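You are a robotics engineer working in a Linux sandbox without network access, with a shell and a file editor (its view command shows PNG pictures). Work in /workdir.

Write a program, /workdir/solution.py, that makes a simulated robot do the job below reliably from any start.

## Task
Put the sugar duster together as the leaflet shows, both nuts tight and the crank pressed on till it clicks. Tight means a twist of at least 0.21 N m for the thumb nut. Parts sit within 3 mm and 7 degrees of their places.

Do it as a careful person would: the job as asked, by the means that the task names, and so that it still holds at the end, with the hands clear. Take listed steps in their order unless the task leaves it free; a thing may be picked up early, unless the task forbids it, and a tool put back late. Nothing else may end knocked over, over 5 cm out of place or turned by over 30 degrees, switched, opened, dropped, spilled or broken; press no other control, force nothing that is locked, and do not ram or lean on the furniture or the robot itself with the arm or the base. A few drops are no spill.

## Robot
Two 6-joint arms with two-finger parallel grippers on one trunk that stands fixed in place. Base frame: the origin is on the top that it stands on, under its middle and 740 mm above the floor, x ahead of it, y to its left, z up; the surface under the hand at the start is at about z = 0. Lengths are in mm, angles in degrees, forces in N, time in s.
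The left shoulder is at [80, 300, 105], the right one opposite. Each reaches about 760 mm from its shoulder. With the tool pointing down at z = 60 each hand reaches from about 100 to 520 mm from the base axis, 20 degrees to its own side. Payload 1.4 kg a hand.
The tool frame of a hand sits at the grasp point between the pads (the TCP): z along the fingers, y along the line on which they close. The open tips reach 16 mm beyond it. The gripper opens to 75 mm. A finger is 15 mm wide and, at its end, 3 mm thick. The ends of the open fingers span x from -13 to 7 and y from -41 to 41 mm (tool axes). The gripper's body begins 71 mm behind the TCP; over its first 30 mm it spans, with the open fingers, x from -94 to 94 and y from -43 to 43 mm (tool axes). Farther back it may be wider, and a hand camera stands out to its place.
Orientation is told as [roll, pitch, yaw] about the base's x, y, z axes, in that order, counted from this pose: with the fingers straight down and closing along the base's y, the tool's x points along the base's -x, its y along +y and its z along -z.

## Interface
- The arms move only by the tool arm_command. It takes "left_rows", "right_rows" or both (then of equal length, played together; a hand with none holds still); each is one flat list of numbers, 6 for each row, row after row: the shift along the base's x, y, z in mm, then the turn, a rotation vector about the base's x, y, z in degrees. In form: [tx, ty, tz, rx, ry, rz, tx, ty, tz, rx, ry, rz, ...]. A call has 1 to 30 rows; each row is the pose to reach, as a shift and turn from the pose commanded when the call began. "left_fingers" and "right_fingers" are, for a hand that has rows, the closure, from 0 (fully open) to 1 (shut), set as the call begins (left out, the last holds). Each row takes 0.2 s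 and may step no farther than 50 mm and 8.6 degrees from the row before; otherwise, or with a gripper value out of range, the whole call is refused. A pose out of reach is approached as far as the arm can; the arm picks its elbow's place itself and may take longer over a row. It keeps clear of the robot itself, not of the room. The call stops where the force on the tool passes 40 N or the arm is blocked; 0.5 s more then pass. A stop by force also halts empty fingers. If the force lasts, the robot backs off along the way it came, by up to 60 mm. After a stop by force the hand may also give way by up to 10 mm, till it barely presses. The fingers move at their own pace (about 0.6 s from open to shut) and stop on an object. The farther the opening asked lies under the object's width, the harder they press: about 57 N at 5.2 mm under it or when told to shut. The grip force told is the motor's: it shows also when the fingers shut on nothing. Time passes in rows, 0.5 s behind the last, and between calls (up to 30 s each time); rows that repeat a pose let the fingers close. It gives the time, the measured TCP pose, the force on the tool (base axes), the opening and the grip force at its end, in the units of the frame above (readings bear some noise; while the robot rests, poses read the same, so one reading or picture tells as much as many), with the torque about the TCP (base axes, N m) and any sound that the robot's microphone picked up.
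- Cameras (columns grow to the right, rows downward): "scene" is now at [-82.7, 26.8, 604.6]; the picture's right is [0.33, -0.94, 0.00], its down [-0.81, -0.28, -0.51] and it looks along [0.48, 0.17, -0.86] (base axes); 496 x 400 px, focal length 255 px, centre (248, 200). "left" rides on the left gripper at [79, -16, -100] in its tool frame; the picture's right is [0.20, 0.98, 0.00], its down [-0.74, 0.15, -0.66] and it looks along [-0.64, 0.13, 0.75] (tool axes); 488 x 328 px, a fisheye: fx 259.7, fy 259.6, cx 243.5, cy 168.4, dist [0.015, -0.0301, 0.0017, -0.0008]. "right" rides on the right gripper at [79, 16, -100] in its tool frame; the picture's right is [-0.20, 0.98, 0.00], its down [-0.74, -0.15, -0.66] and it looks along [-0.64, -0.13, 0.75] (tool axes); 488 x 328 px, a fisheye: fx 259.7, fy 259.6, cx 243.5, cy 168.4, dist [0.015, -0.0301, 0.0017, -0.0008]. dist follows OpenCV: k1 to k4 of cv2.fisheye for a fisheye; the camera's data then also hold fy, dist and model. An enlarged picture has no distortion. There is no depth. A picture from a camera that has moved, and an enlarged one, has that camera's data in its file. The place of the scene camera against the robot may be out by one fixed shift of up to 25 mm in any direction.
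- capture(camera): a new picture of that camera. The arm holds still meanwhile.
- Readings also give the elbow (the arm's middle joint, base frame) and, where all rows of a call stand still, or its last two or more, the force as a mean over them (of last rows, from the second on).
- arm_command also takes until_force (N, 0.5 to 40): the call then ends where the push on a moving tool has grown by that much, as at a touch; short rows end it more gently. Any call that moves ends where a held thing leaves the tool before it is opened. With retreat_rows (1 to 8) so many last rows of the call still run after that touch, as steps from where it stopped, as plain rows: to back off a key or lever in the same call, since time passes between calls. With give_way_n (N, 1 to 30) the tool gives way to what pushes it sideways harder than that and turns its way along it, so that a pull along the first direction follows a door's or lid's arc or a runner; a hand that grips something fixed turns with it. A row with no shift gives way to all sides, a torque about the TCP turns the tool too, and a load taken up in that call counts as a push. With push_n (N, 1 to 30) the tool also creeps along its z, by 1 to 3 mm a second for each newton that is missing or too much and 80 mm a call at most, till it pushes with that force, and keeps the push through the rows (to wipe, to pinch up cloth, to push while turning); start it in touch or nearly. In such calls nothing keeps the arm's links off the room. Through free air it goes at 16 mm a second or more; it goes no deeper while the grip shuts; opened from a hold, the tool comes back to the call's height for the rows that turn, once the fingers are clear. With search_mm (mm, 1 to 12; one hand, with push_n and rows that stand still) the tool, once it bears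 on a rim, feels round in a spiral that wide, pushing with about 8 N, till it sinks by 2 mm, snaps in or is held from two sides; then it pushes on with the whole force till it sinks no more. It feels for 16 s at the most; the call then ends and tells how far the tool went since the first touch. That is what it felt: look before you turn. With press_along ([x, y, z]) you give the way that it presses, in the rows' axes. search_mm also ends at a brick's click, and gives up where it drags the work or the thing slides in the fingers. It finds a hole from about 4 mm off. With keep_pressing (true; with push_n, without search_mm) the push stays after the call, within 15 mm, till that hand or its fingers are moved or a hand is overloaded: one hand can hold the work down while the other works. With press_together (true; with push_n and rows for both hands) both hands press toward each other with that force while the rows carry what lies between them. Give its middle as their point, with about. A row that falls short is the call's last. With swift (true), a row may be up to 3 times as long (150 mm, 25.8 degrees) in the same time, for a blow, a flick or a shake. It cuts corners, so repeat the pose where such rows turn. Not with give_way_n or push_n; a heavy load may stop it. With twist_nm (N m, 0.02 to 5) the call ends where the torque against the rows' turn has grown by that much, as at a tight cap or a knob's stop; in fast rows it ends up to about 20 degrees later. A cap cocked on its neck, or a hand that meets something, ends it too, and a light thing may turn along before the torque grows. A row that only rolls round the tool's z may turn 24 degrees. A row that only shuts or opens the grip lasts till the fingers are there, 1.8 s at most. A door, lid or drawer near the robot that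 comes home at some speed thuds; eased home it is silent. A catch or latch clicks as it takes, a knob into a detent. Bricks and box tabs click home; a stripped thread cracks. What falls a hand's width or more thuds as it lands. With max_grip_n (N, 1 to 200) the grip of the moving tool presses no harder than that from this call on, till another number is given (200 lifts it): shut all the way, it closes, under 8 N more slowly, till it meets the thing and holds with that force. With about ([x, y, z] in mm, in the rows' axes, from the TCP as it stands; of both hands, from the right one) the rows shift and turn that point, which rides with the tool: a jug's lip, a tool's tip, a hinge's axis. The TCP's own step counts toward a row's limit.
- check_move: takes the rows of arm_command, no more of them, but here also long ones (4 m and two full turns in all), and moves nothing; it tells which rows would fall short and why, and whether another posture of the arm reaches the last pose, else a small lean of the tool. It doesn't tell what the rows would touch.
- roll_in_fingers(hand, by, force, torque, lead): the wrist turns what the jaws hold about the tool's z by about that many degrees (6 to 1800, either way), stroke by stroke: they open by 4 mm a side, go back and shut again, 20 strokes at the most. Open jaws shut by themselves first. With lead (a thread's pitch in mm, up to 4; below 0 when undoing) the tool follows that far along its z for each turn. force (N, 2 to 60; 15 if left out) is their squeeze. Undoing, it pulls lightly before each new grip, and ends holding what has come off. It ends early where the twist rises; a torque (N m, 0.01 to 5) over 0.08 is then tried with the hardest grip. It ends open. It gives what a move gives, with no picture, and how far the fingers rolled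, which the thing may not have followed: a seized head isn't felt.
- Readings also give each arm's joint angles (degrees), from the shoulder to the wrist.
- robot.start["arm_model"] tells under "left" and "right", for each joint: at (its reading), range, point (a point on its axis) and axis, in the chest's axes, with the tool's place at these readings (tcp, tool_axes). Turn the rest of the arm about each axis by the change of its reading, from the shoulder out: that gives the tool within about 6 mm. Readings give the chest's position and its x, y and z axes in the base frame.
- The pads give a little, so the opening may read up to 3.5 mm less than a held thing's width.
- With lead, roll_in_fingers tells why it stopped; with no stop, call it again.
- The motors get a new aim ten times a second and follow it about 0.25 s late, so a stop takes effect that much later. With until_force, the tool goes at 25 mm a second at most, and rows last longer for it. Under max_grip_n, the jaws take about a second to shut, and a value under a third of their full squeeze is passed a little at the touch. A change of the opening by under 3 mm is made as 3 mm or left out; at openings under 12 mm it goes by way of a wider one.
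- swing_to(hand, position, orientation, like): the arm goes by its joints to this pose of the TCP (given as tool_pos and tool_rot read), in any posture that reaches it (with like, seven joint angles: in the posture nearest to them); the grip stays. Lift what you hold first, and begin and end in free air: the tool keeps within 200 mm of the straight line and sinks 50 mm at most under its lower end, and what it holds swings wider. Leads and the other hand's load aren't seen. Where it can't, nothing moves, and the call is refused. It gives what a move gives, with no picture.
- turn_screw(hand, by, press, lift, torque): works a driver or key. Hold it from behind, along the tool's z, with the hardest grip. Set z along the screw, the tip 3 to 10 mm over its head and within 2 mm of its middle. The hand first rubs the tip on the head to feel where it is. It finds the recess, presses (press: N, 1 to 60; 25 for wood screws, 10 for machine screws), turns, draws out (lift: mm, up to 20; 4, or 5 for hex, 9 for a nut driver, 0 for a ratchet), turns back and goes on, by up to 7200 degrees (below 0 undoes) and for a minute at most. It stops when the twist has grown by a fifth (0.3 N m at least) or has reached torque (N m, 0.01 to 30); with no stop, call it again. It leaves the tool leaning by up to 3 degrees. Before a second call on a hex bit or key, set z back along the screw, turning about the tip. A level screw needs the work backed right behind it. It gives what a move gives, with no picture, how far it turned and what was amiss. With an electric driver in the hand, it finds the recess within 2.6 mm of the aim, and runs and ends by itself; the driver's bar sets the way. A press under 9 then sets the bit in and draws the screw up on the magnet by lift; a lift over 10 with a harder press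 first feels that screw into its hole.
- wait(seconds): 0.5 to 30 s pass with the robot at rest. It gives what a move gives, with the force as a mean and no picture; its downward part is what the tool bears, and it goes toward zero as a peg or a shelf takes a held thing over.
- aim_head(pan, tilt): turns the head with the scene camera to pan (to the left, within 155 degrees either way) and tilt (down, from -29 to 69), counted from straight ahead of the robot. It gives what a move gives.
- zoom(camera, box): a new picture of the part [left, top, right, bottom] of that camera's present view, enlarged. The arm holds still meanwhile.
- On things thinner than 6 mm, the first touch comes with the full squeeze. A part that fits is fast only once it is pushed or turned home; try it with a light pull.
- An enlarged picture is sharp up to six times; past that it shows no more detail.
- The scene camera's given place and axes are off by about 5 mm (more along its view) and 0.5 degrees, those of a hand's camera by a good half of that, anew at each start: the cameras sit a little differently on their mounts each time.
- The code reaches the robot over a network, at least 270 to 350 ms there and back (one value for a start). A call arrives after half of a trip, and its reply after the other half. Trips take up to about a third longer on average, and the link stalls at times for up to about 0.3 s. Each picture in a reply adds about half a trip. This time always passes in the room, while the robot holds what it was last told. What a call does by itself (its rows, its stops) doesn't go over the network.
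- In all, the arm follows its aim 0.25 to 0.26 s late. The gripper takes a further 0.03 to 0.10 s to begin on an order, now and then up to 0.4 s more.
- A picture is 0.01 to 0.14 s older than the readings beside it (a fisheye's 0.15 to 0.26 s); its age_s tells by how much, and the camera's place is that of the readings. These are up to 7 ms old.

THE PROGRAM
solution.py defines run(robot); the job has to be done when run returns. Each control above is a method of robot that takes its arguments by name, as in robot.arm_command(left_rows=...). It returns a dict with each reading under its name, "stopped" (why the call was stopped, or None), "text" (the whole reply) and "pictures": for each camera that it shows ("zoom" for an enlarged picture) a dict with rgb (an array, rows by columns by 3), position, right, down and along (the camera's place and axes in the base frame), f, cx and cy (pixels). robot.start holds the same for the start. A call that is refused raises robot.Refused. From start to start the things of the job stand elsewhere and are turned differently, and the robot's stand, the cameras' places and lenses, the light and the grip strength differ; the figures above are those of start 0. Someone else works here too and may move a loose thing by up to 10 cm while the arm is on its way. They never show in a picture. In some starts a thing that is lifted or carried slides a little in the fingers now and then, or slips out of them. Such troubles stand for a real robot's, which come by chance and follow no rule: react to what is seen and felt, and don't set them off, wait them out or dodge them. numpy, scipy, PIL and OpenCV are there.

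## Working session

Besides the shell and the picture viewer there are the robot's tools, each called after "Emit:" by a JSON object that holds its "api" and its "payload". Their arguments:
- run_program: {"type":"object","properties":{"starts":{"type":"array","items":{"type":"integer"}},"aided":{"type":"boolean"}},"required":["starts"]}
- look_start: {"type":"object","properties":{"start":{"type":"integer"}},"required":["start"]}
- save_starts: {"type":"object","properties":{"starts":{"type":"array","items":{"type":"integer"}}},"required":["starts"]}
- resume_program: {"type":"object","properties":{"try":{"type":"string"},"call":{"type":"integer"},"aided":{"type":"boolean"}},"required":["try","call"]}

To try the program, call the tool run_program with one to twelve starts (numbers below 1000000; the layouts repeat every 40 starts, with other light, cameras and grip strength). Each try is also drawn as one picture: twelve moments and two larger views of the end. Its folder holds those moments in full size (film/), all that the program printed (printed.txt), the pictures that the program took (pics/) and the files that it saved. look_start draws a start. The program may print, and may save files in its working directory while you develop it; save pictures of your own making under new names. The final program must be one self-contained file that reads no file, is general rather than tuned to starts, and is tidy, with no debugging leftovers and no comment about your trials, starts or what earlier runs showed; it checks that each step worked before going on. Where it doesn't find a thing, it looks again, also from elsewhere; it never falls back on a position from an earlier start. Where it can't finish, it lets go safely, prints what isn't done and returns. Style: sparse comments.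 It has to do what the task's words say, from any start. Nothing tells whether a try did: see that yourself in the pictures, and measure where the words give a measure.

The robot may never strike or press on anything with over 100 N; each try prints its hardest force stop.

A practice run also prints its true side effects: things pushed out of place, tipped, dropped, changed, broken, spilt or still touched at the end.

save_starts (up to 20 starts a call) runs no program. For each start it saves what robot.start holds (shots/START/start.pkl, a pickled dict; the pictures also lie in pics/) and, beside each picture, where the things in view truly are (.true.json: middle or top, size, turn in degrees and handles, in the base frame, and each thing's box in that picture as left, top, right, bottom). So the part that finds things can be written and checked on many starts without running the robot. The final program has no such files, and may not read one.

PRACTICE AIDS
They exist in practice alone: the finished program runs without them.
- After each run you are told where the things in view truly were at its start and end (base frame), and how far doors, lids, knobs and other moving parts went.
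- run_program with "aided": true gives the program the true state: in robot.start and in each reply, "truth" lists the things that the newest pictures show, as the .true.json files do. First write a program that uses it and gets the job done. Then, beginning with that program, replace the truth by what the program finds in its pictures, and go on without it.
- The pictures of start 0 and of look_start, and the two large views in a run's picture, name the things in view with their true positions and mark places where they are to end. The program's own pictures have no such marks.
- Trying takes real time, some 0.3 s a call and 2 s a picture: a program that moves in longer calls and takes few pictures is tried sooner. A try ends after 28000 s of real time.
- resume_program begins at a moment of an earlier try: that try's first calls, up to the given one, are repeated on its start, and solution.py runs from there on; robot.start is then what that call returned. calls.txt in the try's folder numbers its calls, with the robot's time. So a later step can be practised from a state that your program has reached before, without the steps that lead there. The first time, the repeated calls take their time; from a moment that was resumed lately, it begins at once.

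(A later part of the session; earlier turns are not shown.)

```bash
cd /workdir && f(){ grep -v "TEXT stops" runs/040_start$1/log.txt | awk -v a="$2" -v n=$3 '$0~"^"a" (left|right)"{c++} c==n' | grep -v "^search\|^follow\|^anchor\|spot\|at grip\|opening\|TRUTH\|^CHECK\|tray" | sed -e 's/  */ /g' -e 's/nudge .* got/got/' | cut -c1-125 | head -$4; }; f 17 bush 1 42 | tail -37; echo; f 4 column 2 30 | tail -26; echo; f 18 column 2 30 | tail -22
```

```text
 load 0.93/300 [-1.25 0.41 0.2 -0.08 -0.02 0. ]
 assembly 0.64/474 [ 0.59 0.84 0.62 -0.06 0.01 0.28]
 load 0.90/244 [ 0.12 -0.05 -0.08 -0.05 0.02 0. ]
 paddle 0.93/108 [-1.57 0.69 -0.36 -0.1 -0.2 -0. ]
 load 0.91/270 [-0.1 0.02 0.08 -0.02 -0.03 0. ]
 paddle 0.90/126 [ 0.1 -0.56 0.13 0. 0.01 0. ]
 got [-0. -0.04 1.75 -1.09 -0. 0.6 ] miss [ 1.13 0.54 1.81 0.14 -0.54 0.46]
 got [-0.03 -0.03 0.86 -0.72 -0.03 -0.07] miss [ 0.04 0.31 1.28 0.19 -0.64 0.42]
 got [-0.11 0.08 -0.11 0.1 -0.09 0.08] miss [-0.02 0.55 1.28 0.1 -0.76 0.55]
 got [ 0.04 -0. 0. 0. 0.08 0.61] miss [ 0.21 0. 1.28 -0.16 -0.86 1.05]
 over gate [ 0.21 0. -1.22 -0.16 -0.86 1.05]
 got [-0.02 -0.01 0.93 -0.46 0. -0.1 ] miss [ 0.36 0.36 -0.77 0.07 -1.26 1. ]
 sink to 24 at 27.78 [ 1.55 0.73 -27.78 0.09 0.09 0.05] [3.3 1.2 3.3]
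 sink to 24 at 24.50 [ 1.04 0.26 -24.5 -0.19 0.79 -0.11] [3.2 0.2 4.5]
 pushed 0 [ 3.11 2.81 -9.2 1.37 -2.86 0.17] [-0.8 0.2 -2.2]
 sink to 24 at 21.89 [ 1.83 -0.16 -21.89 -0.07 0.19 -0.32] [3.3 1.1 4.2]
 load 0.97/280 [ 0. 0. 0.03 -0.03 -0.03 0. ]
 paddle 0.89/47 [-0.25 0.64 0.09 -0.07 -0.02 0. ]
 got [-0.07 -0.02 1.11 -0.46 0.08 -0. ] miss [ 0.73 0.85 -0.33 0.42 -0.94 -0.13]
 got [-0.16 -0.03 0. -0.07 -0.06 0.1 ] miss [ 0.26 1.32 -0.64 0.28 -0.88 0.07]
 got [ 0.12 0.01 -0.04 -0.04 -0.11 0.01] miss [ 0.41 0.2 -0.91 0.17 -0.85 -0.11]
 over gate [ 0.41 0.2 -3.41 0.17 -0.85 -0.11]
 got [ 0.08 -0.04 1.09 -1.36 0.11 -0.01] miss [-2.16 -0.86 -3.57 0.15 -0.54 -0.13]
 sink to 6.5 at 9.47 [-1.6 -0.65 -9.47 -0.7 1.46 0.13] [3.4 0.3 4.9]
 pushed 0 [-2.18 -0.55 -8.85 -0.25 0.39 0.09] [-4. -2.9 1.5]
 pushed 1.8 [-2.82 -0.67 -9.04 -0.13 0.52 0.22] [-3.1 -1.8 1.1]
 pushed 2.8 [-3.83 -0.75 -9.11 -0.13 0.66 0.46] [-2.4 -1.7 3. ]
 load 0.93/272 [ 0.07 -0.04 -0.08 -0.03 0.07 0. ]
 paddle 0.78/49 [ 0.39 1.06 0.41 -0.17 0.06 -0. ]
 got [-0.04 -0.02 0.04 -0.04 0.12 -0.09] miss [-1.01 0.11 -2.44 0.04 -0.18 -0.24]
 got [-0.05 0.04 0.86 -0.07 -0.03 0.21] miss [ 0.82 0.89 -1.27 0.21 -1. -0.03]
 got [-0.1 -0.03 0.03 -0.26 -0. 0.29] miss [-0.24 0.77 -1.73 -0.05 -0.82 0.31]
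 got [-0.05 0.04 -0.05 0.03 -0.57 -0.11] miss [ 0.31 -0.65 -1.74 -0.41 -1. -0.05]
 got [-0.02 -0.01 0. 0.01 0.1 -0.39] miss [ 0.04 0.15 -1.73 -0.12 -0.89 -0.3 ]
 over gate [ 0.04 0.15 -4.23 -0.12 -0.89 -0.3 ]
 got [ 0. -0.04 1.25 -1.41 0. -0.1 ] miss [-2.4 -0.69 -3.58 -0.14 -0.68 -0.39]
 sink to 6.5 at 9.45 [-1.07 -0.94 -9.45 -0.79 1.25 0.05] [3.8 0.6 6.1]

 got [-0. -0. 0. -0.01 0.01 0.31] miss [-0.49 -0.28 0.21 -0.34 0.02 0.07]
 load 0.85/226 [ 0.59 0.05 -0.74 -0.33 -0.06 -0.38]
 assembly 0.67/1559 [0.73 1.74 0.97 0.22 0.12 0.1 ]
 load 0.87/226 [-0.08 0.14 0.15 0.12 -0.1 0.1 ]
 load 0.87/230 [-0.09 0.07 0.13 0.05 -0.09 0.07]
 got [-0. 0.03 0.66 -0.55 0.01 0.1 ] miss [-0.45 0.13 -1.27 0.03 0.11 -0.01]
 got [-0.01 -0. 1.05 -0.95 -0. 0.48] miss [ 0.15 0.04 -0.59 -0.06 -0.13 -0.47]
 over gate [ 0.15 0.04 -3.09 -0.06 -0.13 -0.47]
 got [ 0.07 -0.31 1.02 -0.78 0.02 -0.09] miss [ 0.7 -0.27 -4.47 -0.01 -0.04 -0.32]
 sink to 26.5 at 30.62 [ 0.25 -0.27 -30.62 0.64 0.3 -0.29] [ 2.5 -5.1 4.3]
 pushed 0 [ 0.84 -0.46 -29.77 0.32 0.11 -0.14] [-3.3 3.6 0.4]
 pushed 1.8 [ 1.15 -0.22 -29.94 0.27 -0.07 0.06] [-1.8 0.7 3.4]
 pushed 2.8 [ 2.13 -0.16 -29.96 0.29 -0.4 -0.22] [-3.9 4.4 1.7]
 assembly 0.68/1581 [-0.47 -0.7 0.72 0.09 0.1 0.05]
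 load 0.89/225 [-0.03 0.28 0.02 0.19 -0. 0.02]
 got [-0.15 0.76 -0.02 0.41 -0.11 0.41] miss [-1.07 -0.11 -0.1 -0.59 -0.08 -0.42]
 got [-0.07 0.4 0.04 -0.06 -0.11 0.09] miss [-0.88 -0.28 -1.38 -0.84 -0.4 -0.55]
 got [-0.03 -0.07 -0.01 -0.03 -0.18 -0. ] miss [-0.5 0.29 -1.91 -0.66 -0.49 -0.51]
 got [-0.03 -0.04 0.02 -0.05 0.1 0.4 ] miss [-0.67 0.12 -2.09 -0.66 -0.52 -0.94]
 got [-0. 0. -0. -0. 0. 0.01] miss [-0.67 0.12 -2.09 -0.66 -0.52 -0.96]
 got [-0. 0.01 -0. -0.01 0.01 0.39] miss [-0.25 0.11 -2.02 -0.67 -0.66 -1.33]
 over gate [-0.25 0.11 -4.52 -0.67 -0.66 -1.33]
 got [ 0.01 0.62 -0.02 0.07 -0.41 -1.49] miss [-0.17 0.53 -4.61 -0.98 -0.79 0.19]
 sink to 26.5 at 30.73 [ -0.14 0.97 -30.73 0.61 0.45 -0.36] [ 3.5 -5.4 5.3]
 pushed 0 [ -0.37 0.2 -29.9 0.37 0.11 -0.42] [-4.8 5. 1.4]
 pushed 1.8 [ 0.87 0.58 -30.12 0.37 -0.08 -0.12] [-2.2 3. 1.7]

 got [ 0.04 -0.01 1.59 -1.6 0.28 0.01] miss [-0.97 0.67 0.42 -0.1 0.15 0.11]
 got [-0.02 0.05 0.39 -0.29 -0.09 -0.1 ] miss [-0.44 0.72 -1.44 -0.08 -0.04 0.21]
 got [-0.04 0. -0. 0. -0.08 -0.62] miss [-0.03 0.09 -1.43 -0.2 -0.16 0.77]
 over gate [-0.03 0.09 -3.93 -0.2 -0.16 0.77]
 got [ 0.05 0.04 0.8 -0.72 0.07 0.02] miss [ 0.02 0.07 -4.16 -0.28 -0.25 0.78]
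 sink to 26.5 at 30.48 [ 0. -0.69 -30.48 -0.12 0.6 0.39] [ 5.9 -1.6 5.1]
 pushed 0 [ 0.38 -0.17 -29.39 -0.04 0.43 0.34] [-6. 0.7 1.1]
 sink to 26.5 at 29.59 [ -0.36 -0.71 -29.59 -0.08 0.57 0.17] [ 0.5 -2.1 6.8]
 pushed 1.8 [ -0.01 -2.08 -27.58 -0.28 0.09 -0.27] [-4.9 1. -0.6]
 sink to 26.5 at 27.61 [ -0.38 -1.73 -27.61 -0.07 0.17 -0.3 ] [ 3.5 -1.9 7.8]
 pushed 2.8 [ 0.08 -1.5 -25.44 -0.07 -0.14 -0.78] [-0.2 -0.1 0.3]
 sink to 26.5 at 25.55 [ 0.05 0. -25.55 0.17 0.41 -0.4 ] [ 7.5 -1. 4.3]
 sink to 2.5 at 22.91 [ -0.24 -0.09 -22.91 0.13 0.37 -0.33] [ 1.4 -0.5 6.3]
 pushed 0 [ 0.04 -2.04 -21.82 0.08 0.19 -0.58] [-5.4 1.6 1.8]
 sink to 2.5 at 18.54 [ -0.19 0.14 -18.54 0.11 0.22 -0.28] [ 1.7 -0.9 5.7]
 pushed 1.8 [ -0.11 -1.59 -15.54 -0.1 -0.16 -0.67] [-4.1 -0.1 -0.4]
 sink to 2.5 at 14.37 [ -0.39 0.18 -14.37 0.22 0.63 -0.37] [ 5.8 -0.6 4.5]
 pushed 2.8 [ 0.14 -1.29 -8.41 -0.08 -0.22 -0.82] [-3.6 0.6 -1.5]
 sink to 2.5 at 5.94 [-0.74 0.46 -5.94 0.23 0.86 -0.53] [6.8 0.7 4.8]
 assembly 0.73/656 [-0.19 0.23 0.51 0.01 -0.03 0.12]
 column 0.89/237 [-0.15 0.01 0.51 0.05 -0.03 0.21]
 PLACED [-0.15 0.01 0.51 0.05 -0.03 0.21]
```

```bash
cd /workdir; ls; wc -l src/*.py; cat dev/resume.txt dev/stop.txt; cat build.sh
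```

```text
__pycache__
build.sh
dev
m1.png
m2.png
pics
runs
shots
solution.py
src
start0
   82 src/a_math.py
  126 src/b_shape.py
  159 src/c_vision.py
  179 src/d_parts.py
  224 src/e_arm.py
   58 src/e_find.py
   57 src/f_calib.py
  111 src/g_plan.py
  265 src/h_bench.py
  237 src/i_hands.py
  438 src/j_job.py
 1936 total
034_start0
none
#!/bin/bash
# usage: build.sh [dev files to append]
cd /workdir; cat src/[a-z]_*.py > dev/lib.py; cat dev/lib.py "$@" > solution.py; python3 -m py_compile solution.py
```

```bash
cd /workdir; cat src/e_arm.py
```

```text
# ---------------------------------------------------------------- the arms

DOWN = np.diag([-1., 1, -1])
LOWEST, HIGHEST = np.array([-148, -88, 22, -88, 2, -118]), np.array([173, 118, 175, 88, 178, 118])
STIFFNESS = np.radians([80, 80, 80, 10, 10, 10])  # N m per degree
SLIDING = np.array([.33, 1.15, .65, .65, .7, .5])  # lag of a joint that moves
STICKING = np.array([.55, 1.6, .95, .85, .95, .8])  # lag at which it breaks loose
LEAST_STEP = np.array([.3, .6, .3, .2, .2, .3])
SCATTER = np.array([.08, .25, .12, .07, .07, .1])  # of the place where a joint stops
BENDING = np.array([0, .035, .1, .26, 1.4, 0])  # degrees per N m between motor and link
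# Unknown at the start: the joints' zeros, the place of the arm's root and that of its camera.
ARM_ERRORS = np.array([1.5, .8, 1, 3.5, 3, 3.5, 10, 6, 4, .5, .7, .01, 1.8, 1.8, 1.8, .25, .25, .25])
TIP = np.array([.5, 0, 16])


def tool_axes(azimuth, tilt):
    return turn(2, azimuth) @ turn(1, -tilt) @ DOWN


def finger(side, growth=0):
    rings = ((16, -5, 3), (-40, -62, 19), (-62, -97, 25))
    return np.array([(x, side * y, z + growth) for z, back, thick in rings
                     for x in (back - growth, 6.5 + growth) for y in (-growth / 2, thick + growth)])


FINGERS = {side: Shape().solid(Hull(finger(side, 1.5))) for side in (-1, 1)}


class Arm:
    """One arm. Joint angles q are as read; poses T are true ones, by way of the fitted errors."""

    def __init__(self, robot, hand):
        self.robot, self.hand = robot, hand
        s = self.side = 1 if hand == 'left' else -1
        self.root = pose((60, 300 * s, 0))
        self.mount = pose((78.3, -16.2 * s, -99.6),
                          axes([.203 * s, .979, 0], [-.739, .153 * s, -.656], [-.643, .133 * s, .755]))
        self.lens = robot.start['pictures'][hand]
        self.errors, self.sag, self.way = np.zeros(len(ARM_ERRORS)), np.zeros(6), np.zeros(6)
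        self.note(robot.start)
        self.aim, self.stop, self.adrift = self.q, '', False

    def chain(self, q):
        s = self.side
        A = turn(2, -s * q[0])
        B, C, D = (A @ turn(1, a) for a in (q[1], q[1] + q[2] - 90, q[1] + q[2] + q[3] - 180))
        E = D @ turn(0, s * (q[4] - 90))
        F = E @ turn(2, s * q[5])
        points = np.cumsum([self.root[:3, 3] + [0, 0, 105], 20 * A[:, 0], 264 * B[:, 2], C @ [245, 0, 60],
                            -74 * D[:, 2], np.zeros(3)], axis=0)
        hinges = np.array([-s * A[:, 2], A[:, 1], A[:, 1], A[:, 1], s * D[:, 0], s * E[:, 2]])
        return pose(points[5] + F @ [-44.05, 0, -166.27], F @ DOWN), points, hinges

    def solve(self, T):
        s, F = self.side, T[:3, :3] @ DOWN
        wrist = T[:3, 3] + F @ [44.05, 0, 166.27] - self.root[:3, 3] - [0, 0, 105]
        heading = np.degrees(np.arctan2(wrist[1], wrist[0]))
        G = turn(2, -heading) @ F
        pitch, forearm = np.arctan2(G[0, 2], G[2, 2]), np.hypot(245, 60)
        x, z = np.hypot(*wrist[:2]) - 20 + 74 * np.sin(pitch), wrist[2] + 74 * np.cos(pitch)
        bend = np.arccos(np.clip((x * x + z * z - 264 ** 2 - forearm ** 2) / (2 * 264 * forearm), -1, 1))
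        q2 = np.arctan2(x, z) - np.arctan2(forearm * np.sin(bend), 264 + forearm * np.cos(bend))
        q3 = bend + np.arctan2(60, 245)
        return np.degrees([np.radians(-s * heading), q2, q3, pitch + np.pi - q2 - q3,
                           np.pi / 2 - s * np.arcsin(np.clip(G[1, 2], -1, 1)), s * np.arctan2(G[1, 0], G[1, 1])])

    def droop(self, q):
        T, P, hinges = self.chain(q)
        centres = np.r_[(P[:4] + P[1:5]) / 2, [P[4], P[4] + 70 * T[:3, 2]]]
        masses = np.array([0, 1, 1, .4, .4, .7])
        levers = np.array([masses[j:] @ (centres[j:] - P[j]) for j in range(6)])
        return BENDING * 9.81e-3 * (levers[:, 0] * hinges[:, 1] - levers[:, 1] * hinges[:, 0])

    def tool(self, q=None, errors=None):
        q, errors = self.q if q is None else q, self.errors if errors is None else errors
        return self.root @ expm(errors[6:12]) @ inv(self.root) @ self.chain(q + errors[:6] + self.droop(q))[0]

    def camera(self, q=None, errors=None):
        return self.tool(q, errors) @ self.mount @ expm((self.errors if errors is None else errors)[12:])

    def joints(self, T, exact=True):
        q = self.solve(self.root @ inv(self.root @ expm(self.errors[6:12])) @ T) - self.errors[:6]
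        return q - self.droop(q) if exact else q

    def leeway(self, q):
        """Degrees to spare before a joint ends, or the wrist comes over the first axis."""
        wrist = 20 + np.array([264, 252, 74]) @ np.sin(np.radians(np.cumsum(q[1:4]) - [0, 13.8, 0]))
        return min((q - LOWEST).min(), (HIGHEST - q).min(), (wrist - 40) / 4)

    def note(self, reply):
        R = Rotation.from_euler('xyz', reply[self.hand + '_tool_rot'], degrees=True).as_matrix() @ DOWN
        T, angles = pose(reply[self.hand + '_tool_pos'], R), np.delete(reply[self.hand + '_joint angles'], 2)
        read, P, hinges = self.chain(angles)
        J = np.r_[np.radians(np.cross(hinges, T[:3, 3] - P)).T, hinges.T, 2.5 * np.eye(6)]
        gap = np.r_[(T - read)[:3, 3], logm(T @ inv(read))[3:], np.zeros(6)]
        self.q = angles + np.linalg.lstsq(J, gap, rcond=None)[0]
        self.opening, self.reply = reply[self.hand + '_opening'], reply
        self.force = np.array(reply[self.hand + '_wrist_force'])
        self.torque = np.array(reply[self.hand + '_wrist_torque'])

    def anchor(self):
        """Makes the robot's commanded pose the aim again, which a stop leaves a little off."""
        T = self.chain(self.aim)[0]
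        angles = Rotation.from_matrix(T[:3, :3] @ DOWN).as_euler('xyz', degrees=True)
        with suppress(self.robot.Refused):
            self.note(self.robot.swing_to(hand=self.hand, position=T[:3, 3].tolist(), orientation=angles.tolist(),
                                          like=np.insert(self.aim, 2, 0).tolist()))
            self.sag, self.adrift = np.zeros(6), False
        log('anchor', self.adrift, self.aim - self.q, self.reply['time_s'])

    def send(self, aims, opening=None, **options):
        """Commands the joint angles one row each, with more rows where a step is too long."""
        path = [self.aim]
        for q in aims:
            step = logm(inv(self.chain(path[-1])[0]) @ self.chain(q)[0])
            n = 1 + int(max(norm(step[:3]) / 44, norm(step[3:]) / 7.6))
            path += list(np.linspace(path[-1], q, n + 1)[1:])
        if opening is not None:
            options[self.hand + '_fingers'] = float(np.clip(1 - opening / 75, 0, 1))
        for i in range(1, len(path), 30):
            start, rows = self.chain(self.aim)[0], []
            for q in path[i:i + 30]:
                T = self.chain(q)[0]
                rows += [*(T - start)[:3, 3].tolist(), *logm(T @ inv(start))[3:].tolist()]
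            try:
                self.note(self.robot.arm_command(**{self.hand + '_rows': rows}, **options))
            except self.robot.Refused as refusal:
                raise Trouble(f'a move was refused: {refusal}')
            self.stop = self.reply['stopped'] or 'out of reach' * ('out of reach' in self.reply['text'])
            self.aim = self.q if self.stop else q
            if self.stop:
                self.adrift = True
                raise Trouble(f'the {self.hand} arm stopped: {self.stop}')

    def follow(self, path, hold=1, learn=True, **options):
        """Moves through the joint angles, leading each joint by its friction lag."""
        aims, last, moved = [], self.q, np.zeros(6)
        for q in path:
            moved = np.where((q - last) * moved < 0, 0, moved) + q - last
            self.way, last = np.where(np.abs(moved) > .15, np.sign(moved), self.way), q
            aims.append(np.clip(q + self.sag + SLIDING * self.way, LOWEST + 2, HIGHEST - 2))
        self.send(aims + aims[-1:] * hold, **options)
        if learn:
            self.sag += np.where(np.abs(moved) > 1, np.clip(last - self.q, -.6, .6) * .7, 0)

    def slide(self, T, pace=8, **options):
        """Moves the tool in a straight line, by the pace in each row."""
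        start = self.tool()
        step = logm(inv(start) @ T)
        n = 1 + int(max(norm(step[:3]), 5 * norm(step[3:])) / pace)
        self.follow([self.joints(start @ expm(step * (i + 1) / n)) for i in range(n)], **options)

    def rates(self, point):
        """How far a point that rides with the tool moves and turns for a degree of each joint."""
        _, P, hinges = self.chain(self.q + self.errors[:6])
        return np.r_[np.radians(np.cross(hinges, point - self.errors[6:9] - P)).T, hinges.T]

    def miss(self, G, goal):
        T = self.tool() @ G
        return np.r_[(goal - T)[:3, 3], logm(goal @ inv(T))[3:]]

    def nudge(self, G, goal, weights, learn=True):
        """One step of the tool's frame G toward the goal, by those joints that can make it cleanly."""
        J, miss = self.rates(goal[:3, 3]) * weights[:, None], self.miss(G, goal) * weights
        least, step = miss @ miss, np.zeros(6)
        for used in itertools.product((0, 1), repeat=6):
            trial = np.linalg.lstsq(J * used, miss, rcond=None)[0] * used
            trial = np.sign(trial) * np.maximum(np.abs(trial), LEAST_STEP)
            scatter = SCATTER * used * np.where(trial * self.way < 0, 1.5, 1) * norm(J, axis=0)
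            cost = np.sum((miss - J @ trial) ** 2) + scatter @ scatter + .03 * sum(used)
            if cost < least:
                least, step = cost, trial
        if not step.any():
            return False
        q, way = self.q, np.sign(step)
        aim = q + self.sag + step + SLIDING * way
        self.send([q + self.sag + way * np.maximum(STICKING, SLIDING + np.abs(step) / 2), aim, aim])
        self.way = np.where(way, way, self.way)
        log('     nudge', step, 'got', self.q - q, 'miss', self.miss(G, goal))
        if learn:
            self.sag += np.abs(way) * np.clip(q + step - self.q, -.4, .4) * .6
        return True

    def approach(self, G, goal, weights, heights, tries=4):
        """Comes down over the goal through the heights, and evens out at the last."""
        for height in heights:
            self.nudge(G, raised(goal, height), weights)
        for _ in range(tries):
            if not self.nudge(G, raised(goal, heights[-1]), weights * [1, 1, .5, 1, 1, 1]):
                break

    def lead(self, point, force, way=(0, 0, -1)):
        """The joints' lead that makes the point press that way with the force."""
        return force * np.degrees(way @ self.rates(point)[:3]) / 1000 / STIFFNESS

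    def shake(self, aim, size):
        """Goes to the aim, with the wrist circling round it less and less, which takes the friction out."""
        t = np.arange(12) * np.pi / 2.5
        swings = np.c_[np.zeros((len(t), 3)), np.cos(t), 1.2 * np.sin(t), 2 * np.cos(t + .8)] * np.linspace(1, .4, len(t))[:, None]
        self.send([*(aim + size * swings), aim] if size else [aim] * 3)

    def grip(self, opening, **options):
        self.send([self.aim] * 2, opening=opening, **options)

    def relax(self, opening):
        self.send([self.q + self.sag] * 2, opening=opening, max_grip_n=200)

    def fingers(self):
        T = self.tool()
        return [(shape, T @ pose((0, side * self.opening / 2, 0))) for side, shape in FINGERS.items()]

    def look(self, points, border=.06):
        """An enlarged picture that takes in the points."""
        T, lens = self.camera(), self.lens
        C = apply(inv(T), points)
        u = np.clip(C[:, :2] / np.maximum(C[:, 2:], 1), [-1.2, -1.15], [1.2, 1.15])
        middle, half = (u.min(0) + u.max(0)) / 2, np.ptp(u, axis=0).max() / 2 + border
        ends = middle + [[-half, 0], [half, 0]]
        ends *= (np.arctan(norm(ends, axis=1)) / norm(ends, axis=1))[:, None]
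        (left, a), (right, b) = np.clip(ends * lens['f'] + [lens['cx'], lens['cy']], 0, [488, 326])
        box = [int(min(left, 448)), int((a + b) / 2), int(max(right, 40)), int((a + b) / 2) + 2]
        return View(self.robot.zoom(camera=self.hand, box=box)['pictures']['zoom'], T)
```

```bash
cd /workdir; cat src/j_job.py
```

```text
# ---------------------------------------------------------------- the job

@dataclass
class Step:
    """A part's seat in the base's frame, and the heights over it at which the part has to find an opening."""
    kind: Kind
    on: Kind
    x: float
    z: float
    gates: tuple


STEPS = [Step(RING, BASE, 0, 14, (24,)), Step(PAN, BASE, 0, 23, (15,)), Step(GRID, PAN, 0, 27, (20,)),
         Step(COLUMN, BASE, -SPAN, 14, (30,)), Step(COLUMN, BASE, SPAN, 14, (30,)), Step(BRIDGE, COLUMN, 0, 119, (19,)),
         Step(NUT, COLUMN, -SPAN, 129, (9,)), Step(NUT, COLUMN, SPAN, 129, (9,)),
         Step(COLLAR, BRIDGE, 0, 113, (16,)), Step(TUBE, COLLAR, 0, 132, (11,)), Step(CUP, TUBE, 0, 138, (46,)),
         Step(PADDLE, CUP, 0, 142, (51,)), Step(LID, CUP, 0, 187, (44, 6)), Step(BUSH, PADDLE, 0, 193, (38, 10)),
         Step(CRANK, BUSH, 0, 220, (11,))]
SEAT_HEIGHTS = {step.kind: step.z for step in STEPS}
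FIRST_TURN = 60
TIGHT, WRIST_FRICTION = .33, .09  # N m
NUT_GRIP = Grip((0, 0, 4.5), 28)
DRAW = 46


class Job(Hands):
    def __init__(self, robot):
        super().__init__(robot)
        self.done, self.placing, self.clicked = 0, None, False

    def see_assembly(self, arm, doubt, firm=9):
        """Corrects the assembly's pose to what the hand camera sees from here."""
        view = arm.look(np.vstack([apply(self.base.T, corners(125, 75, 14)), self.built[-1].box()]), .05)
        level = upright(*self.base.T[:2, 3], 0, yaw_of(self.base.T))
        cov = spread(doubt, doubt, 1.2, .25, .25, .4 * doubt)
        match = Fit(view, self.assembly(firm), level, cov, self.covers(arm, self.built)).best()
        log('  assembly %.2f/%d' % (match.share, match.count), logm(inv(level) @ match.T))
        if match.share < .45:
            raise Trouble('the base is not where it was seen')
        self.move_assembly(match.T)

    def see_part(self, arm, view, thing, doubt):
        """Corrects the pose of a part on the assembly, and tells whether it is there."""
        cov = spread(doubt, doubt, .2 + .3 * doubt, .3 * doubt, .3 * doubt, thing.kind.yaw_doubt(.3 * doubt))
        match = Fit(view, [(thing.kind.shape, pose())], thing.T, cov, self.covers(arm, [thing])).best()
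        log('  %s %.2f/%d' % (thing.kind.name, match.share, match.count), logm(inv(thing.T) @ match.T))
        if match.share > .5 and match.count > 30:
            thing.T = match.T
            return True
        return False

    def covered_socket(self):
        """The place along the base of a socket that has something lying on it."""
        view, match = self.head_on_base()
        plate = np.median(view.tints(apply(match.T, np.vstack([square(h, 14) for h in (30, 60)]))), axis=0)
        for x in -SPAN, SPAN:
            rim = np.vstack([square(h, 44) for h in (10, 11, 12)]) + [x, 0, 0]
            share = np.mean(norm(view.tints(apply(match.T, rim)) - plate, axis=1) > .25)
            log('  socket', x, 'covered %.3f' % share, '%.2f/%d' % (match.share, match.count))
            if match.share > .6 and share > .025:
                return x

    def draw_base(self, x):
        """Takes the base by the socket at x and draws it that way, as straight as there is room for."""
        others, rim = [t for t in self.things() if t is not self.base], square(1, 6) * [125, 75, 1]
        ways = {angle: self.base.T[:3, :3] @ turn(2, angle)[:, 0] * np.sign(x) for angle in (0, 20, -20, 40, -40)}
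        room = {angle: min(t.distance(apply(self.base.T, rim) + DRAW * way).min() for t in others)
                for angle, way in ways.items()}
        way = ways[max(ways, key=lambda angle: min(room[angle], 8) - abs(angle) / 20)]
        options = []
        for arm, azimuth, tilt in itertools.product(self.arms, range(0, 360, 90), TILTS):
            G = Grip((x, 0, 28), 28).tool(azimuth, tilt)
            stance = [pose(shift) @ self.base.T @ G for shift in (0 * way, (0, 0, 42), DRAW * way)]
            options.append((stance_costs(arm, [stance], (28, 48), others)[0] + .12 * abs(tilt - 15), arm, G))
        cost, arm, G = min(options, key=lambda option: option[0])
        log('draw', arm.hand, cost, room, way)
        if np.isinf(cost):
            return
        self.travel(arm, arm.joints(raised(self.base.T, 42) @ G), opening=48)
        self.see_assembly(arm, 3)
        arm.slide(raised(self.base.T, 5) @ G, 5)
        arm.approach(inv(G), self.base.T, np.array([.3, .3, .3, .4, .4, .5]), [0], 1)
        arm.grip(0, max_grip_n=200)
        start, drawn, force = arm.tool(), 0, 3
        while 22 < arm.opening < 29 and drawn < DRAW - 3 and force < 16:
            T = pose(way * min(drawn + 8, DRAW)) @ start
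            arm.send([arm.joints(T) + arm.sag + arm.lead(T[:3, 3], force, way)] * 3)
            before, drawn = drawn, way @ (arm.tool() @ pose(TIP) - start @ pose(TIP))[:3, 3]
            force += drawn < before + 3
            log('  drawn %.1f' % drawn, force, logm(inv(T) @ arm.tool()), arm.force, arm.opening)
        arm.relax(48)
        self.move_assembly(pose(way * drawn) @ self.base.T)
        arm.slide(raised(arm.tool(), 40), 5)
        self.see_assembly(arm, 6)

    def uncover(self):
        """Draws the base out from under what lies on one of its sockets."""
        for _ in range(2):
            x = self.covered_socket()
            if not x:
                return
            self.draw_base(-x)

    def bearers(self, step):
        things = [t for t in self.built if t.kind is step.on]
        if step.kind is NUT:
            return [min(things, key=lambda t: norm(t.T[:3, 3] - apply(self.base.T, [step.x, 0, 0])))]
        return things

    def seat(self, step):
        """Where the part is to end, as its bearers stand now."""
        seat = self.base.T @ pose((step.x, 0, step.z))
        if step.on is not BASE:
            tops = np.array([apply(inv(seat) @ t.T, [0, 0, t.kind.height]) for t in self.bearers(step)])
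            yaw = wrap(np.degrees(np.arctan2(*(tops[1] - tops[0])[1::-1])), 180) if len(tops) == 2 else 0
            seat = seat @ upright(*tops.mean(0)[:2], 0, yaw)
        return seat

    def sight_seat(self, step, gate, wide):
        load, arm = self.load, self.load.plan.arm
        load.thing.T = arm.tool() @ load.T
        if wide:
            self.see_assembly(arm, 3)
        mouth = Thing(step.kind, raised(self.seat(step), gate - 15))
        view = arm.look(np.r_[load.thing.box(3), mouth.box(3)], .03)
        self.see_load(1, view)
        for thing in [] if step.on is BASE else self.bearers(step):
            if not self.see_part(arm, view, thing, 1):
                self.see_part(arm, view, thing, 2.5)

    def height(self, goal):
        return -self.load.plan.arm.miss(self.load.T, goal)[2]

    def push(self, goal, force, shake=0):
        """Bears down on the load where it is."""
        arm = self.load.plan.arm
        way = np.sign(arm.rates(goal[:3, 3])[2]) * [0, -1, -1, 0, 0, 0]
        aim = arm.joints(raised(goal, self.height(goal)) @ inv(self.load.T)) + arm.sag + SLIDING * way
        arm.shake(aim + arm.lead(goal[:3, 3], force), shake)

    def sink(self, goal, aim, enough):
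        """Lowers the load along the goal's axis toward the aim, stage by stage, and tells whether it gets low enough."""
        arm, shakes = self.load.plan.arm, [0, 1.8, 2.8]
        while True:
            start = self.height(goal)
            stage = aim if start - aim < 13 else start - 10
            arm.slide(raised(goal, stage) @ inv(self.load.T), 3, learn=False)
            reached = self.height(goal)
            log('  sink to', enough, 'at %.2f' % reached, arm.miss(self.load.T, goal), arm.force)
            if stage == aim and reached < enough:
                return True
            while (stage == aim or reached > start - 4) and self.height(goal) > max(reached - 1, enough):
                if not shakes:
                    return False
                shake = shakes.pop(0)
                self.push(goal, 1.5 if shake else 3, shake)
                log('  pushed', shake, arm.miss(self.load.T, goal), arm.force)

    def enter(self, step):
        """Brings the load over its seat and through the gates."""
        load, arm, kind = self.load, self.load.plan.arm, step.kind
        yaw = yaw_of(inv(self.seat(step)) @ load.plan.seat)
        weights = np.array([1, 1, .35, .4, .4, 1.7 if kind is BRIDGE else .4 if kind.symmetry else .1])
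        self.travel(arm, arm.joints(raised(load.plan.seat, step.gates[0] + 16) @ inv(load.T)))
        self.sight_seat(step, step.gates[0], True)
        for gate, lower in itertools.zip_longest(step.gates, step.gates[1:]):
            depths = (lower + 9, lower + 14) if lower else (gate - 7, gate - 1.8) if kind is NUT else (gate - 9, gate - 3.5)
            for attempt in range(6):
                arm.slide(raised(spun(self.seat(step), yaw), gate + 11) @ inv(load.T), 4)
                self.sight_seat(step, gate, attempt > 0 and step.on is BASE)
                goal = spun(self.seat(step), yaw)
                arm.approach(load.T, raised(goal, gate), weights, (6.5, 2.5))
                log('  over gate', arm.miss(load.T, raised(goal, gate)))
                arm.nudge(load.T, raised(goal, gate - 4), weights, learn=False)
                if self.sink(goal, *depths):
                    break
                arm.slide(raised(goal, self.height(goal) + 12) @ inv(load.T), 4)
            else:
                raise Trouble(f'the {kind.name} does not go in')
        return goal

    def arc(self, arm, nut, G):
        """The widest range of turns round the nut that the hand can make."""
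        angles, others = np.arange(-180, 360, 6), [t for t in self.things() if t is not nut]
        joints = [[arm.joints(raised(spun(nut.T, a), h) @ G, exact=False) for h in (-7, 22)] for a in angles]
        free = np.array([all(arm.leeway(q) > 7 and own_gap(arm, q, 42) > 12 for q in qs) for qs in joints])
        if free.any():
            free[free] = clearances([hand_balls(arm, spun(nut.T, a) @ G, 40) for a in angles[free]], others).min(1) > 8
        runs = [list(run) for ok, run in itertools.groupby(range(len(angles)), free.__getitem__) if ok]
        return angles[max(runs, key=len, default=[0])]

    def stroke(self, arm, T, G, start, end, force=0, pace=7, **options):
        n = 1 + int(abs(end - start) / pace)
        path = [arm.joints(spun(T, a) @ G) + arm.lead(T[:3, 3], force) for a in np.linspace(start, end, n + 1)[1:]]
        arm.follow(path, learn=False, **options)

    def drive(self, arm, T, G, angle, last, slow):
        """One stroke with the nut in the fingers, in small steps once it resists. Gives the twists read."""
        if not slow:
            try:
                self.stroke(arm, T, G, angle, last, twist_nm=.12)
                return []
            except Trouble:
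                if 'torque' not in arm.stop:
                    raise
                angle = last + (yaw_of(inv(spun(T, last - 20)) @ arm.tool() @ inv(G)) % 360 - 20)
        twists = [0]
        while angle > last and twists[-1] < TIGHT:
            self.stroke(arm, T, G, angle, angle - 3, hold=2)
            angle -= 3
            twists.append(arm.torque[2] - WRIST_FRICTION)
            log('  a %.0f' % angle, arm.miss(inv(G), spun(T, angle)), arm.torque, arm.opening, arm.reply['time_s'])
        return twists

    def tighten(self, nut):
        """Runs the nut down, stroke by stroke, till the twist has risen far enough."""
        options = [(arm, NUT_GRIP.tool(0, tilt)) for arm in self.arms for tilt in TILTS]
        arcs = [self.arc(arm, nut, G) for arm, G in options]
        best = np.argmax([len(arc) - 4 * parked(arm) for arc, (arm, _) in zip(arcs, options)])
        (arm, G), first, last = options[best], arcs[best][-1], arcs[best][0]
        log('tighten', arm.hand, lean_of(G @ pose(R=DOWN)), first, last)
        if first - last < 30:
            raise Trouble('no hand can turn the nut')
        yaw, twists = yaw_of(nut.T), []
        self.travel(arm, arm.joints(raised(spun(nut.T, first), 22) @ G), opening=42)
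        for count in range(3600 // (first - last)):
            if count % 5 == 0:
                if not self.spot(arm, arm.look(nut.box(8)), nut, 2.5):
                    raise Trouble('the nut is not where it was seen')
                nut.T = upright(*nut.T[:3, 3], yaw)
                arm.slide(spun(nut.T, first) @ G, 4, learn=count == 0)
            arm.grip(0, max_grip_n=200)
            if not 22 < arm.opening < 29:
                raise Trouble('the nut was not caught')
            twists = self.drive(arm, nut.T, G, first, last, 0 < len(twists) < 6 or max(twists, default=0) > .1)
            log('  stroke', count, arm.miss(inv(G), spun(nut.T, last)), arm.torque, arm.opening, arm.reply['time_s'])
            arm.relax(40)
            if max(twists, default=0) >= TIGHT:
                return arm.slide(raised(arm.tool(), 22), 5, learn=False)
            nut.T = raised(nut.T, (last - first) / 360 * (not twists))
            self.stroke(arm, nut.T, G, last, first)
        raise Trouble('the nut does not get tight')

    def press(self, goal):
        """Presses the crank on, harder and harder, till it clicks."""
        load, arm = self.load, self.load.plan.arm
        for force in range(8, 34, 3):
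            self.push(goal, force)
            log('  press', force, arm.miss(load.T, goal), arm.force, arm.opening)
            self.clicked = 'snap' in arm.reply['text'] or 'click' in arm.reply['text']
            if self.clicked:
                break
        arm.send([arm.q + arm.sag] * 3)

    def hopper_errors(self, lid, crank):
        """How far the lid is off the base's axis and the crank off its line, as both hands see it from above."""
        offsets = []
        for arm in self.arms:
            if self.stand_over(arm, apply(self.base.T, [0, 0, 90])):
                self.see_assembly(arm, 2, 3)
                for thing in lid, crank:
                    T = inv(self.base.T) @ thing.T
                    thing.T = self.base.T @ upright(*T[:2, 3], SEAT_HEIGHTS[thing.kind], yaw_of(T))
                self.see_part(arm, arm.look(crank.box(5)), crank, 3)
                if self.see_part(arm, arm.look(lid.box(12)), lid, 2):
                    offsets.append(apply(inv(self.base.T) @ lid.T, [0, 0, 16]) * [1, 1, 0])
        log('  OFFSETS', *offsets, wrap(yaw_of(inv(self.base.T) @ crank.T), 180))
        if not offsets:
            raise Trouble('the lid is not where it was seen')
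        return np.mean(offsets, axis=0), wrap(yaw_of(inv(self.base.T) @ crank.T), 180)

    def shift_hopper(self, lid, crank, plan, shift, twist):
        """Takes the crank's hub, turns it by the twist and pushes it sideways till the lid has made the shift."""
        arm, push = plan.arm, np.zeros(3)
        self.hover(crank, plan)
        self.close_in(crank, plan)
        if not self.see_part(arm, arm.look(lid.box(8)), lid, 2):
            raise Trouble('the lid is not where it was seen')
        goal, hub = lid.T[:3, 3] + shift, arm.tool() @ inv(plan.tool)
        hub = upright(*crank.T[:2, 3], hub[2, 3] + 1, yaw_of(hub) + twist)
        arm.grip(0, max_grip_n=200)
        self.stroke(arm, hub, plan.tool, -twist, 0, pace=3)
        aim, crank.T = arm.joints(pose(shift) @ hub @ plan.tool) + arm.sag, spun(crank.T, twist)
        for _ in range(12):
            if not self.see_part(arm, arm.look(lid.box(8)), lid, 1.5):
                break
            miss = (goal - lid.T[:3, 3]) * [1, 1, 0]
            log('  centre', miss, push, arm.miss(inv(plan.tool), pose(shift) @ hub))
            if norm(miss) < .6 or norm(push) > 4:
                break
            push += .3 * miss / max(1, norm(miss) / 2)
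            arm.shake(aim + arm.lead(hub[:3, 3], 1, push), 1)
        self.let_go(crank, plan)

    def centre_hopper(self):
        """Takes up the play of the stacked parts, so that they stand over the middle of the base."""
        lid, crank = (next(t for t in self.built if t.kind is kind) for kind in (LID, CRANK))
        offset, twist = self.hopper_errors(lid, crank)
        for rounds in range(4):
            if norm(offset) < 1.4 + .2 * rounds and abs(twist) < 4:
                return
            crank.T = self.base.T @ upright(*offset[:2], SEAT_HEIGHTS[CRANK], yaw_of(inv(self.base.T) @ crank.T))
            for turn_by in np.clip(-twist, -25, 25), 0:
                plan = self.plan(crank, Target([crank.T], [pose(), upright(0, 0, 0, turn_by)]), self.arms)
                if plan:
                    self.shift_hopper(lid, crank, plan, -self.base.T[:3, :3] @ offset, turn_by)
                    offset, twist = self.hopper_errors(lid, crank)
                    break
        if norm(offset) > 2.5:
            raise Trouble('the hopper does not stand over the middle of the base')

    def target(self, step):
        seats = [spun(self.seat(step), a) for a in (turns(step.kind) if step.kind is not CRANK else (0, 180))]
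        passes = [pose(), pose((0, 0, step.gates[0] + 14))]
        return Target(seats, passes + [upright(0, 0, 6, -FIRST_TURN - 5)] * (step.kind is NUT))

    def sits(self, step, height, slack):
        """Looks whether the newest part sits at its place, a second time from above if it does not seem to."""
        thing, seat = self.built[-1], pose((step.x, 0, step.z + height))
        busy = [arm for arm in self.arms if not parked(arm)]
        for i, arm in enumerate(busy + self.nearest_first(thing.T[:3, 3])[:1]):
            if i < len(busy) or self.stand_over(arm, thing.T[:3, 3] * [1, 1, .6]):
                self.see_assembly(arm, 2)
                found = self.see_part(arm, arm.look(thing.box(8)), thing, 3)
                off = inv(self.base.T @ seat) @ thing.T
                log('  PLACED', logm(off))
                if found and off[2, 3] < slack and norm(off[:2, 3]) < 7 and lean_of(off) < 3:
                    thing.T = self.base.T @ seat @ upright(*off[:2, 3], 0, yaw_of(off))
                    return True
        return False

    def place(self, step):
        kind, seat = step.kind, self.seat(step)
        if self.built[-1] is self.placing:
            return
        thing = min((t for t in self.loose if t.kind is kind), key=lambda t: norm((t.T - seat)[:3, 3]), default=None)
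        if not thing:
            raise Trouble(f'the {kind.name} was not found')
        self.fetch(thing, self.target(step))
        load, goal = self.load, self.enter(step)
        if kind is NUT:
            self.stroke(load.plan.arm, raised(goal, 6), inv(load.T), 0, -FIRST_TURN, force=3)
        elif kind is CRANK:
            self.press(goal)
        else:
            self.sink(goal, -4, 2.5)
        thing.T, self.load, self.placing = raised(goal, 6 * (kind is NUT)), None, thing
        self.built.append(thing)
        self.let_go(thing, load.plan)

    def fit(self, step):
        """Puts a part in its place, anew if it does not sit there."""
        nut = step.kind is NUT
        for _ in range(3):
            self.placing = None
            self.attempt(self.place, step)
            if self.attempt(self.sits, step, 6 * nut, 4 if nut else 2) or self.clicked:
                break
            log('TROUBLE', 'does not sit', step.kind.name)
            self.loose.append(self.built.pop())
        else:
            raise Trouble(f'the {step.kind.name} does not sit in its place')
        if nut:
            self.attempt(self.tighten, self.built[-1])
            if not self.attempt(self.sits, step, 0, 2.5):
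                raise Trouble('the thumb nut is tight before it is down')

    def back_off(self, arm):
        """Lifts the hand straight out of where it is, as far as the arm reaches."""
        T = arm.tool()
        heights = [h for h in range(10, 70, 10) if arm.leeway(arm.joints(raised(T, h))) > 3]
        if heights and not parked(arm):
            arm.slide(raised(T, heights[-1]), 5, learn=False)

    def free_hands(self):
        if self.load and not self.load.held():
            self.last.T, self.load = self.load.plan.arm.tool() @ self.load.T, None
        for arm in self.arms:
            if not self.load and arm.reply[arm.hand + '_grasp_force'] > 3:
                arm.relax(min(arm.opening + 9, 75))
            self.back_off(arm)
        if self.load:
            self.set_aside()

    def recover(self):
        """Empties and clears the hands, and brings what is known of the table up to date."""
        self.tries += 1
        if self.trying is not None:
            self.failed.append(self.trying)
        self.trying = None
        self.free_hands()
        self.follow_base()
        if self.missing():
            self.look_again((self.last or self.base).T[:3, 3])

    def attempt(self, action, *arguments):
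        for tries in itertools.count():
            try:
                if tries:
                    self.recover()
                return action(*arguments)
            except (Trouble, self.robot.Refused) as trouble:
                log('TROUBLE', trouble, max(a.reply['time_s'] for a in self.arms))
                if tries == 5:
                    raise
                print(f'Trying again, as {trouble}.')

    def assemble(self):
        if len(self.built) == 1:
            self.attempt(self.uncover)
            log('DONE', 'uncover')
        for step in STEPS[len(self.built) - 1:]:
            self.fit(step)
            self.done, self.trying, self.failed = self.done + 1, None, []
            log('DONE', step.kind.name)
        self.attempt(self.centre_hopper)

    def leave(self):
        """Puts down what is held and takes the hands clear."""
        for _ in range(3):
            try:
                if self.load or self.done < len(STEPS):
                    self.free_hands()
                return self.park_idle()
            except (Trouble, self.robot.Refused) as trouble:
                print(f'While clearing the hands: {trouble}.')


def run(robot):
    job = Job(robot)
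    try:
        job.survey()
        job.assemble()
        print('The sugar duster is put together.')
    except (Trouble, robot.Refused) as trouble:
        undone = [step.kind.name for step in STEPS[job.done:]] or ['centring the hopper']
        print(f'Stopped, as {trouble}. Not done: {", ".join(undone)}.')
    job.leave()
```

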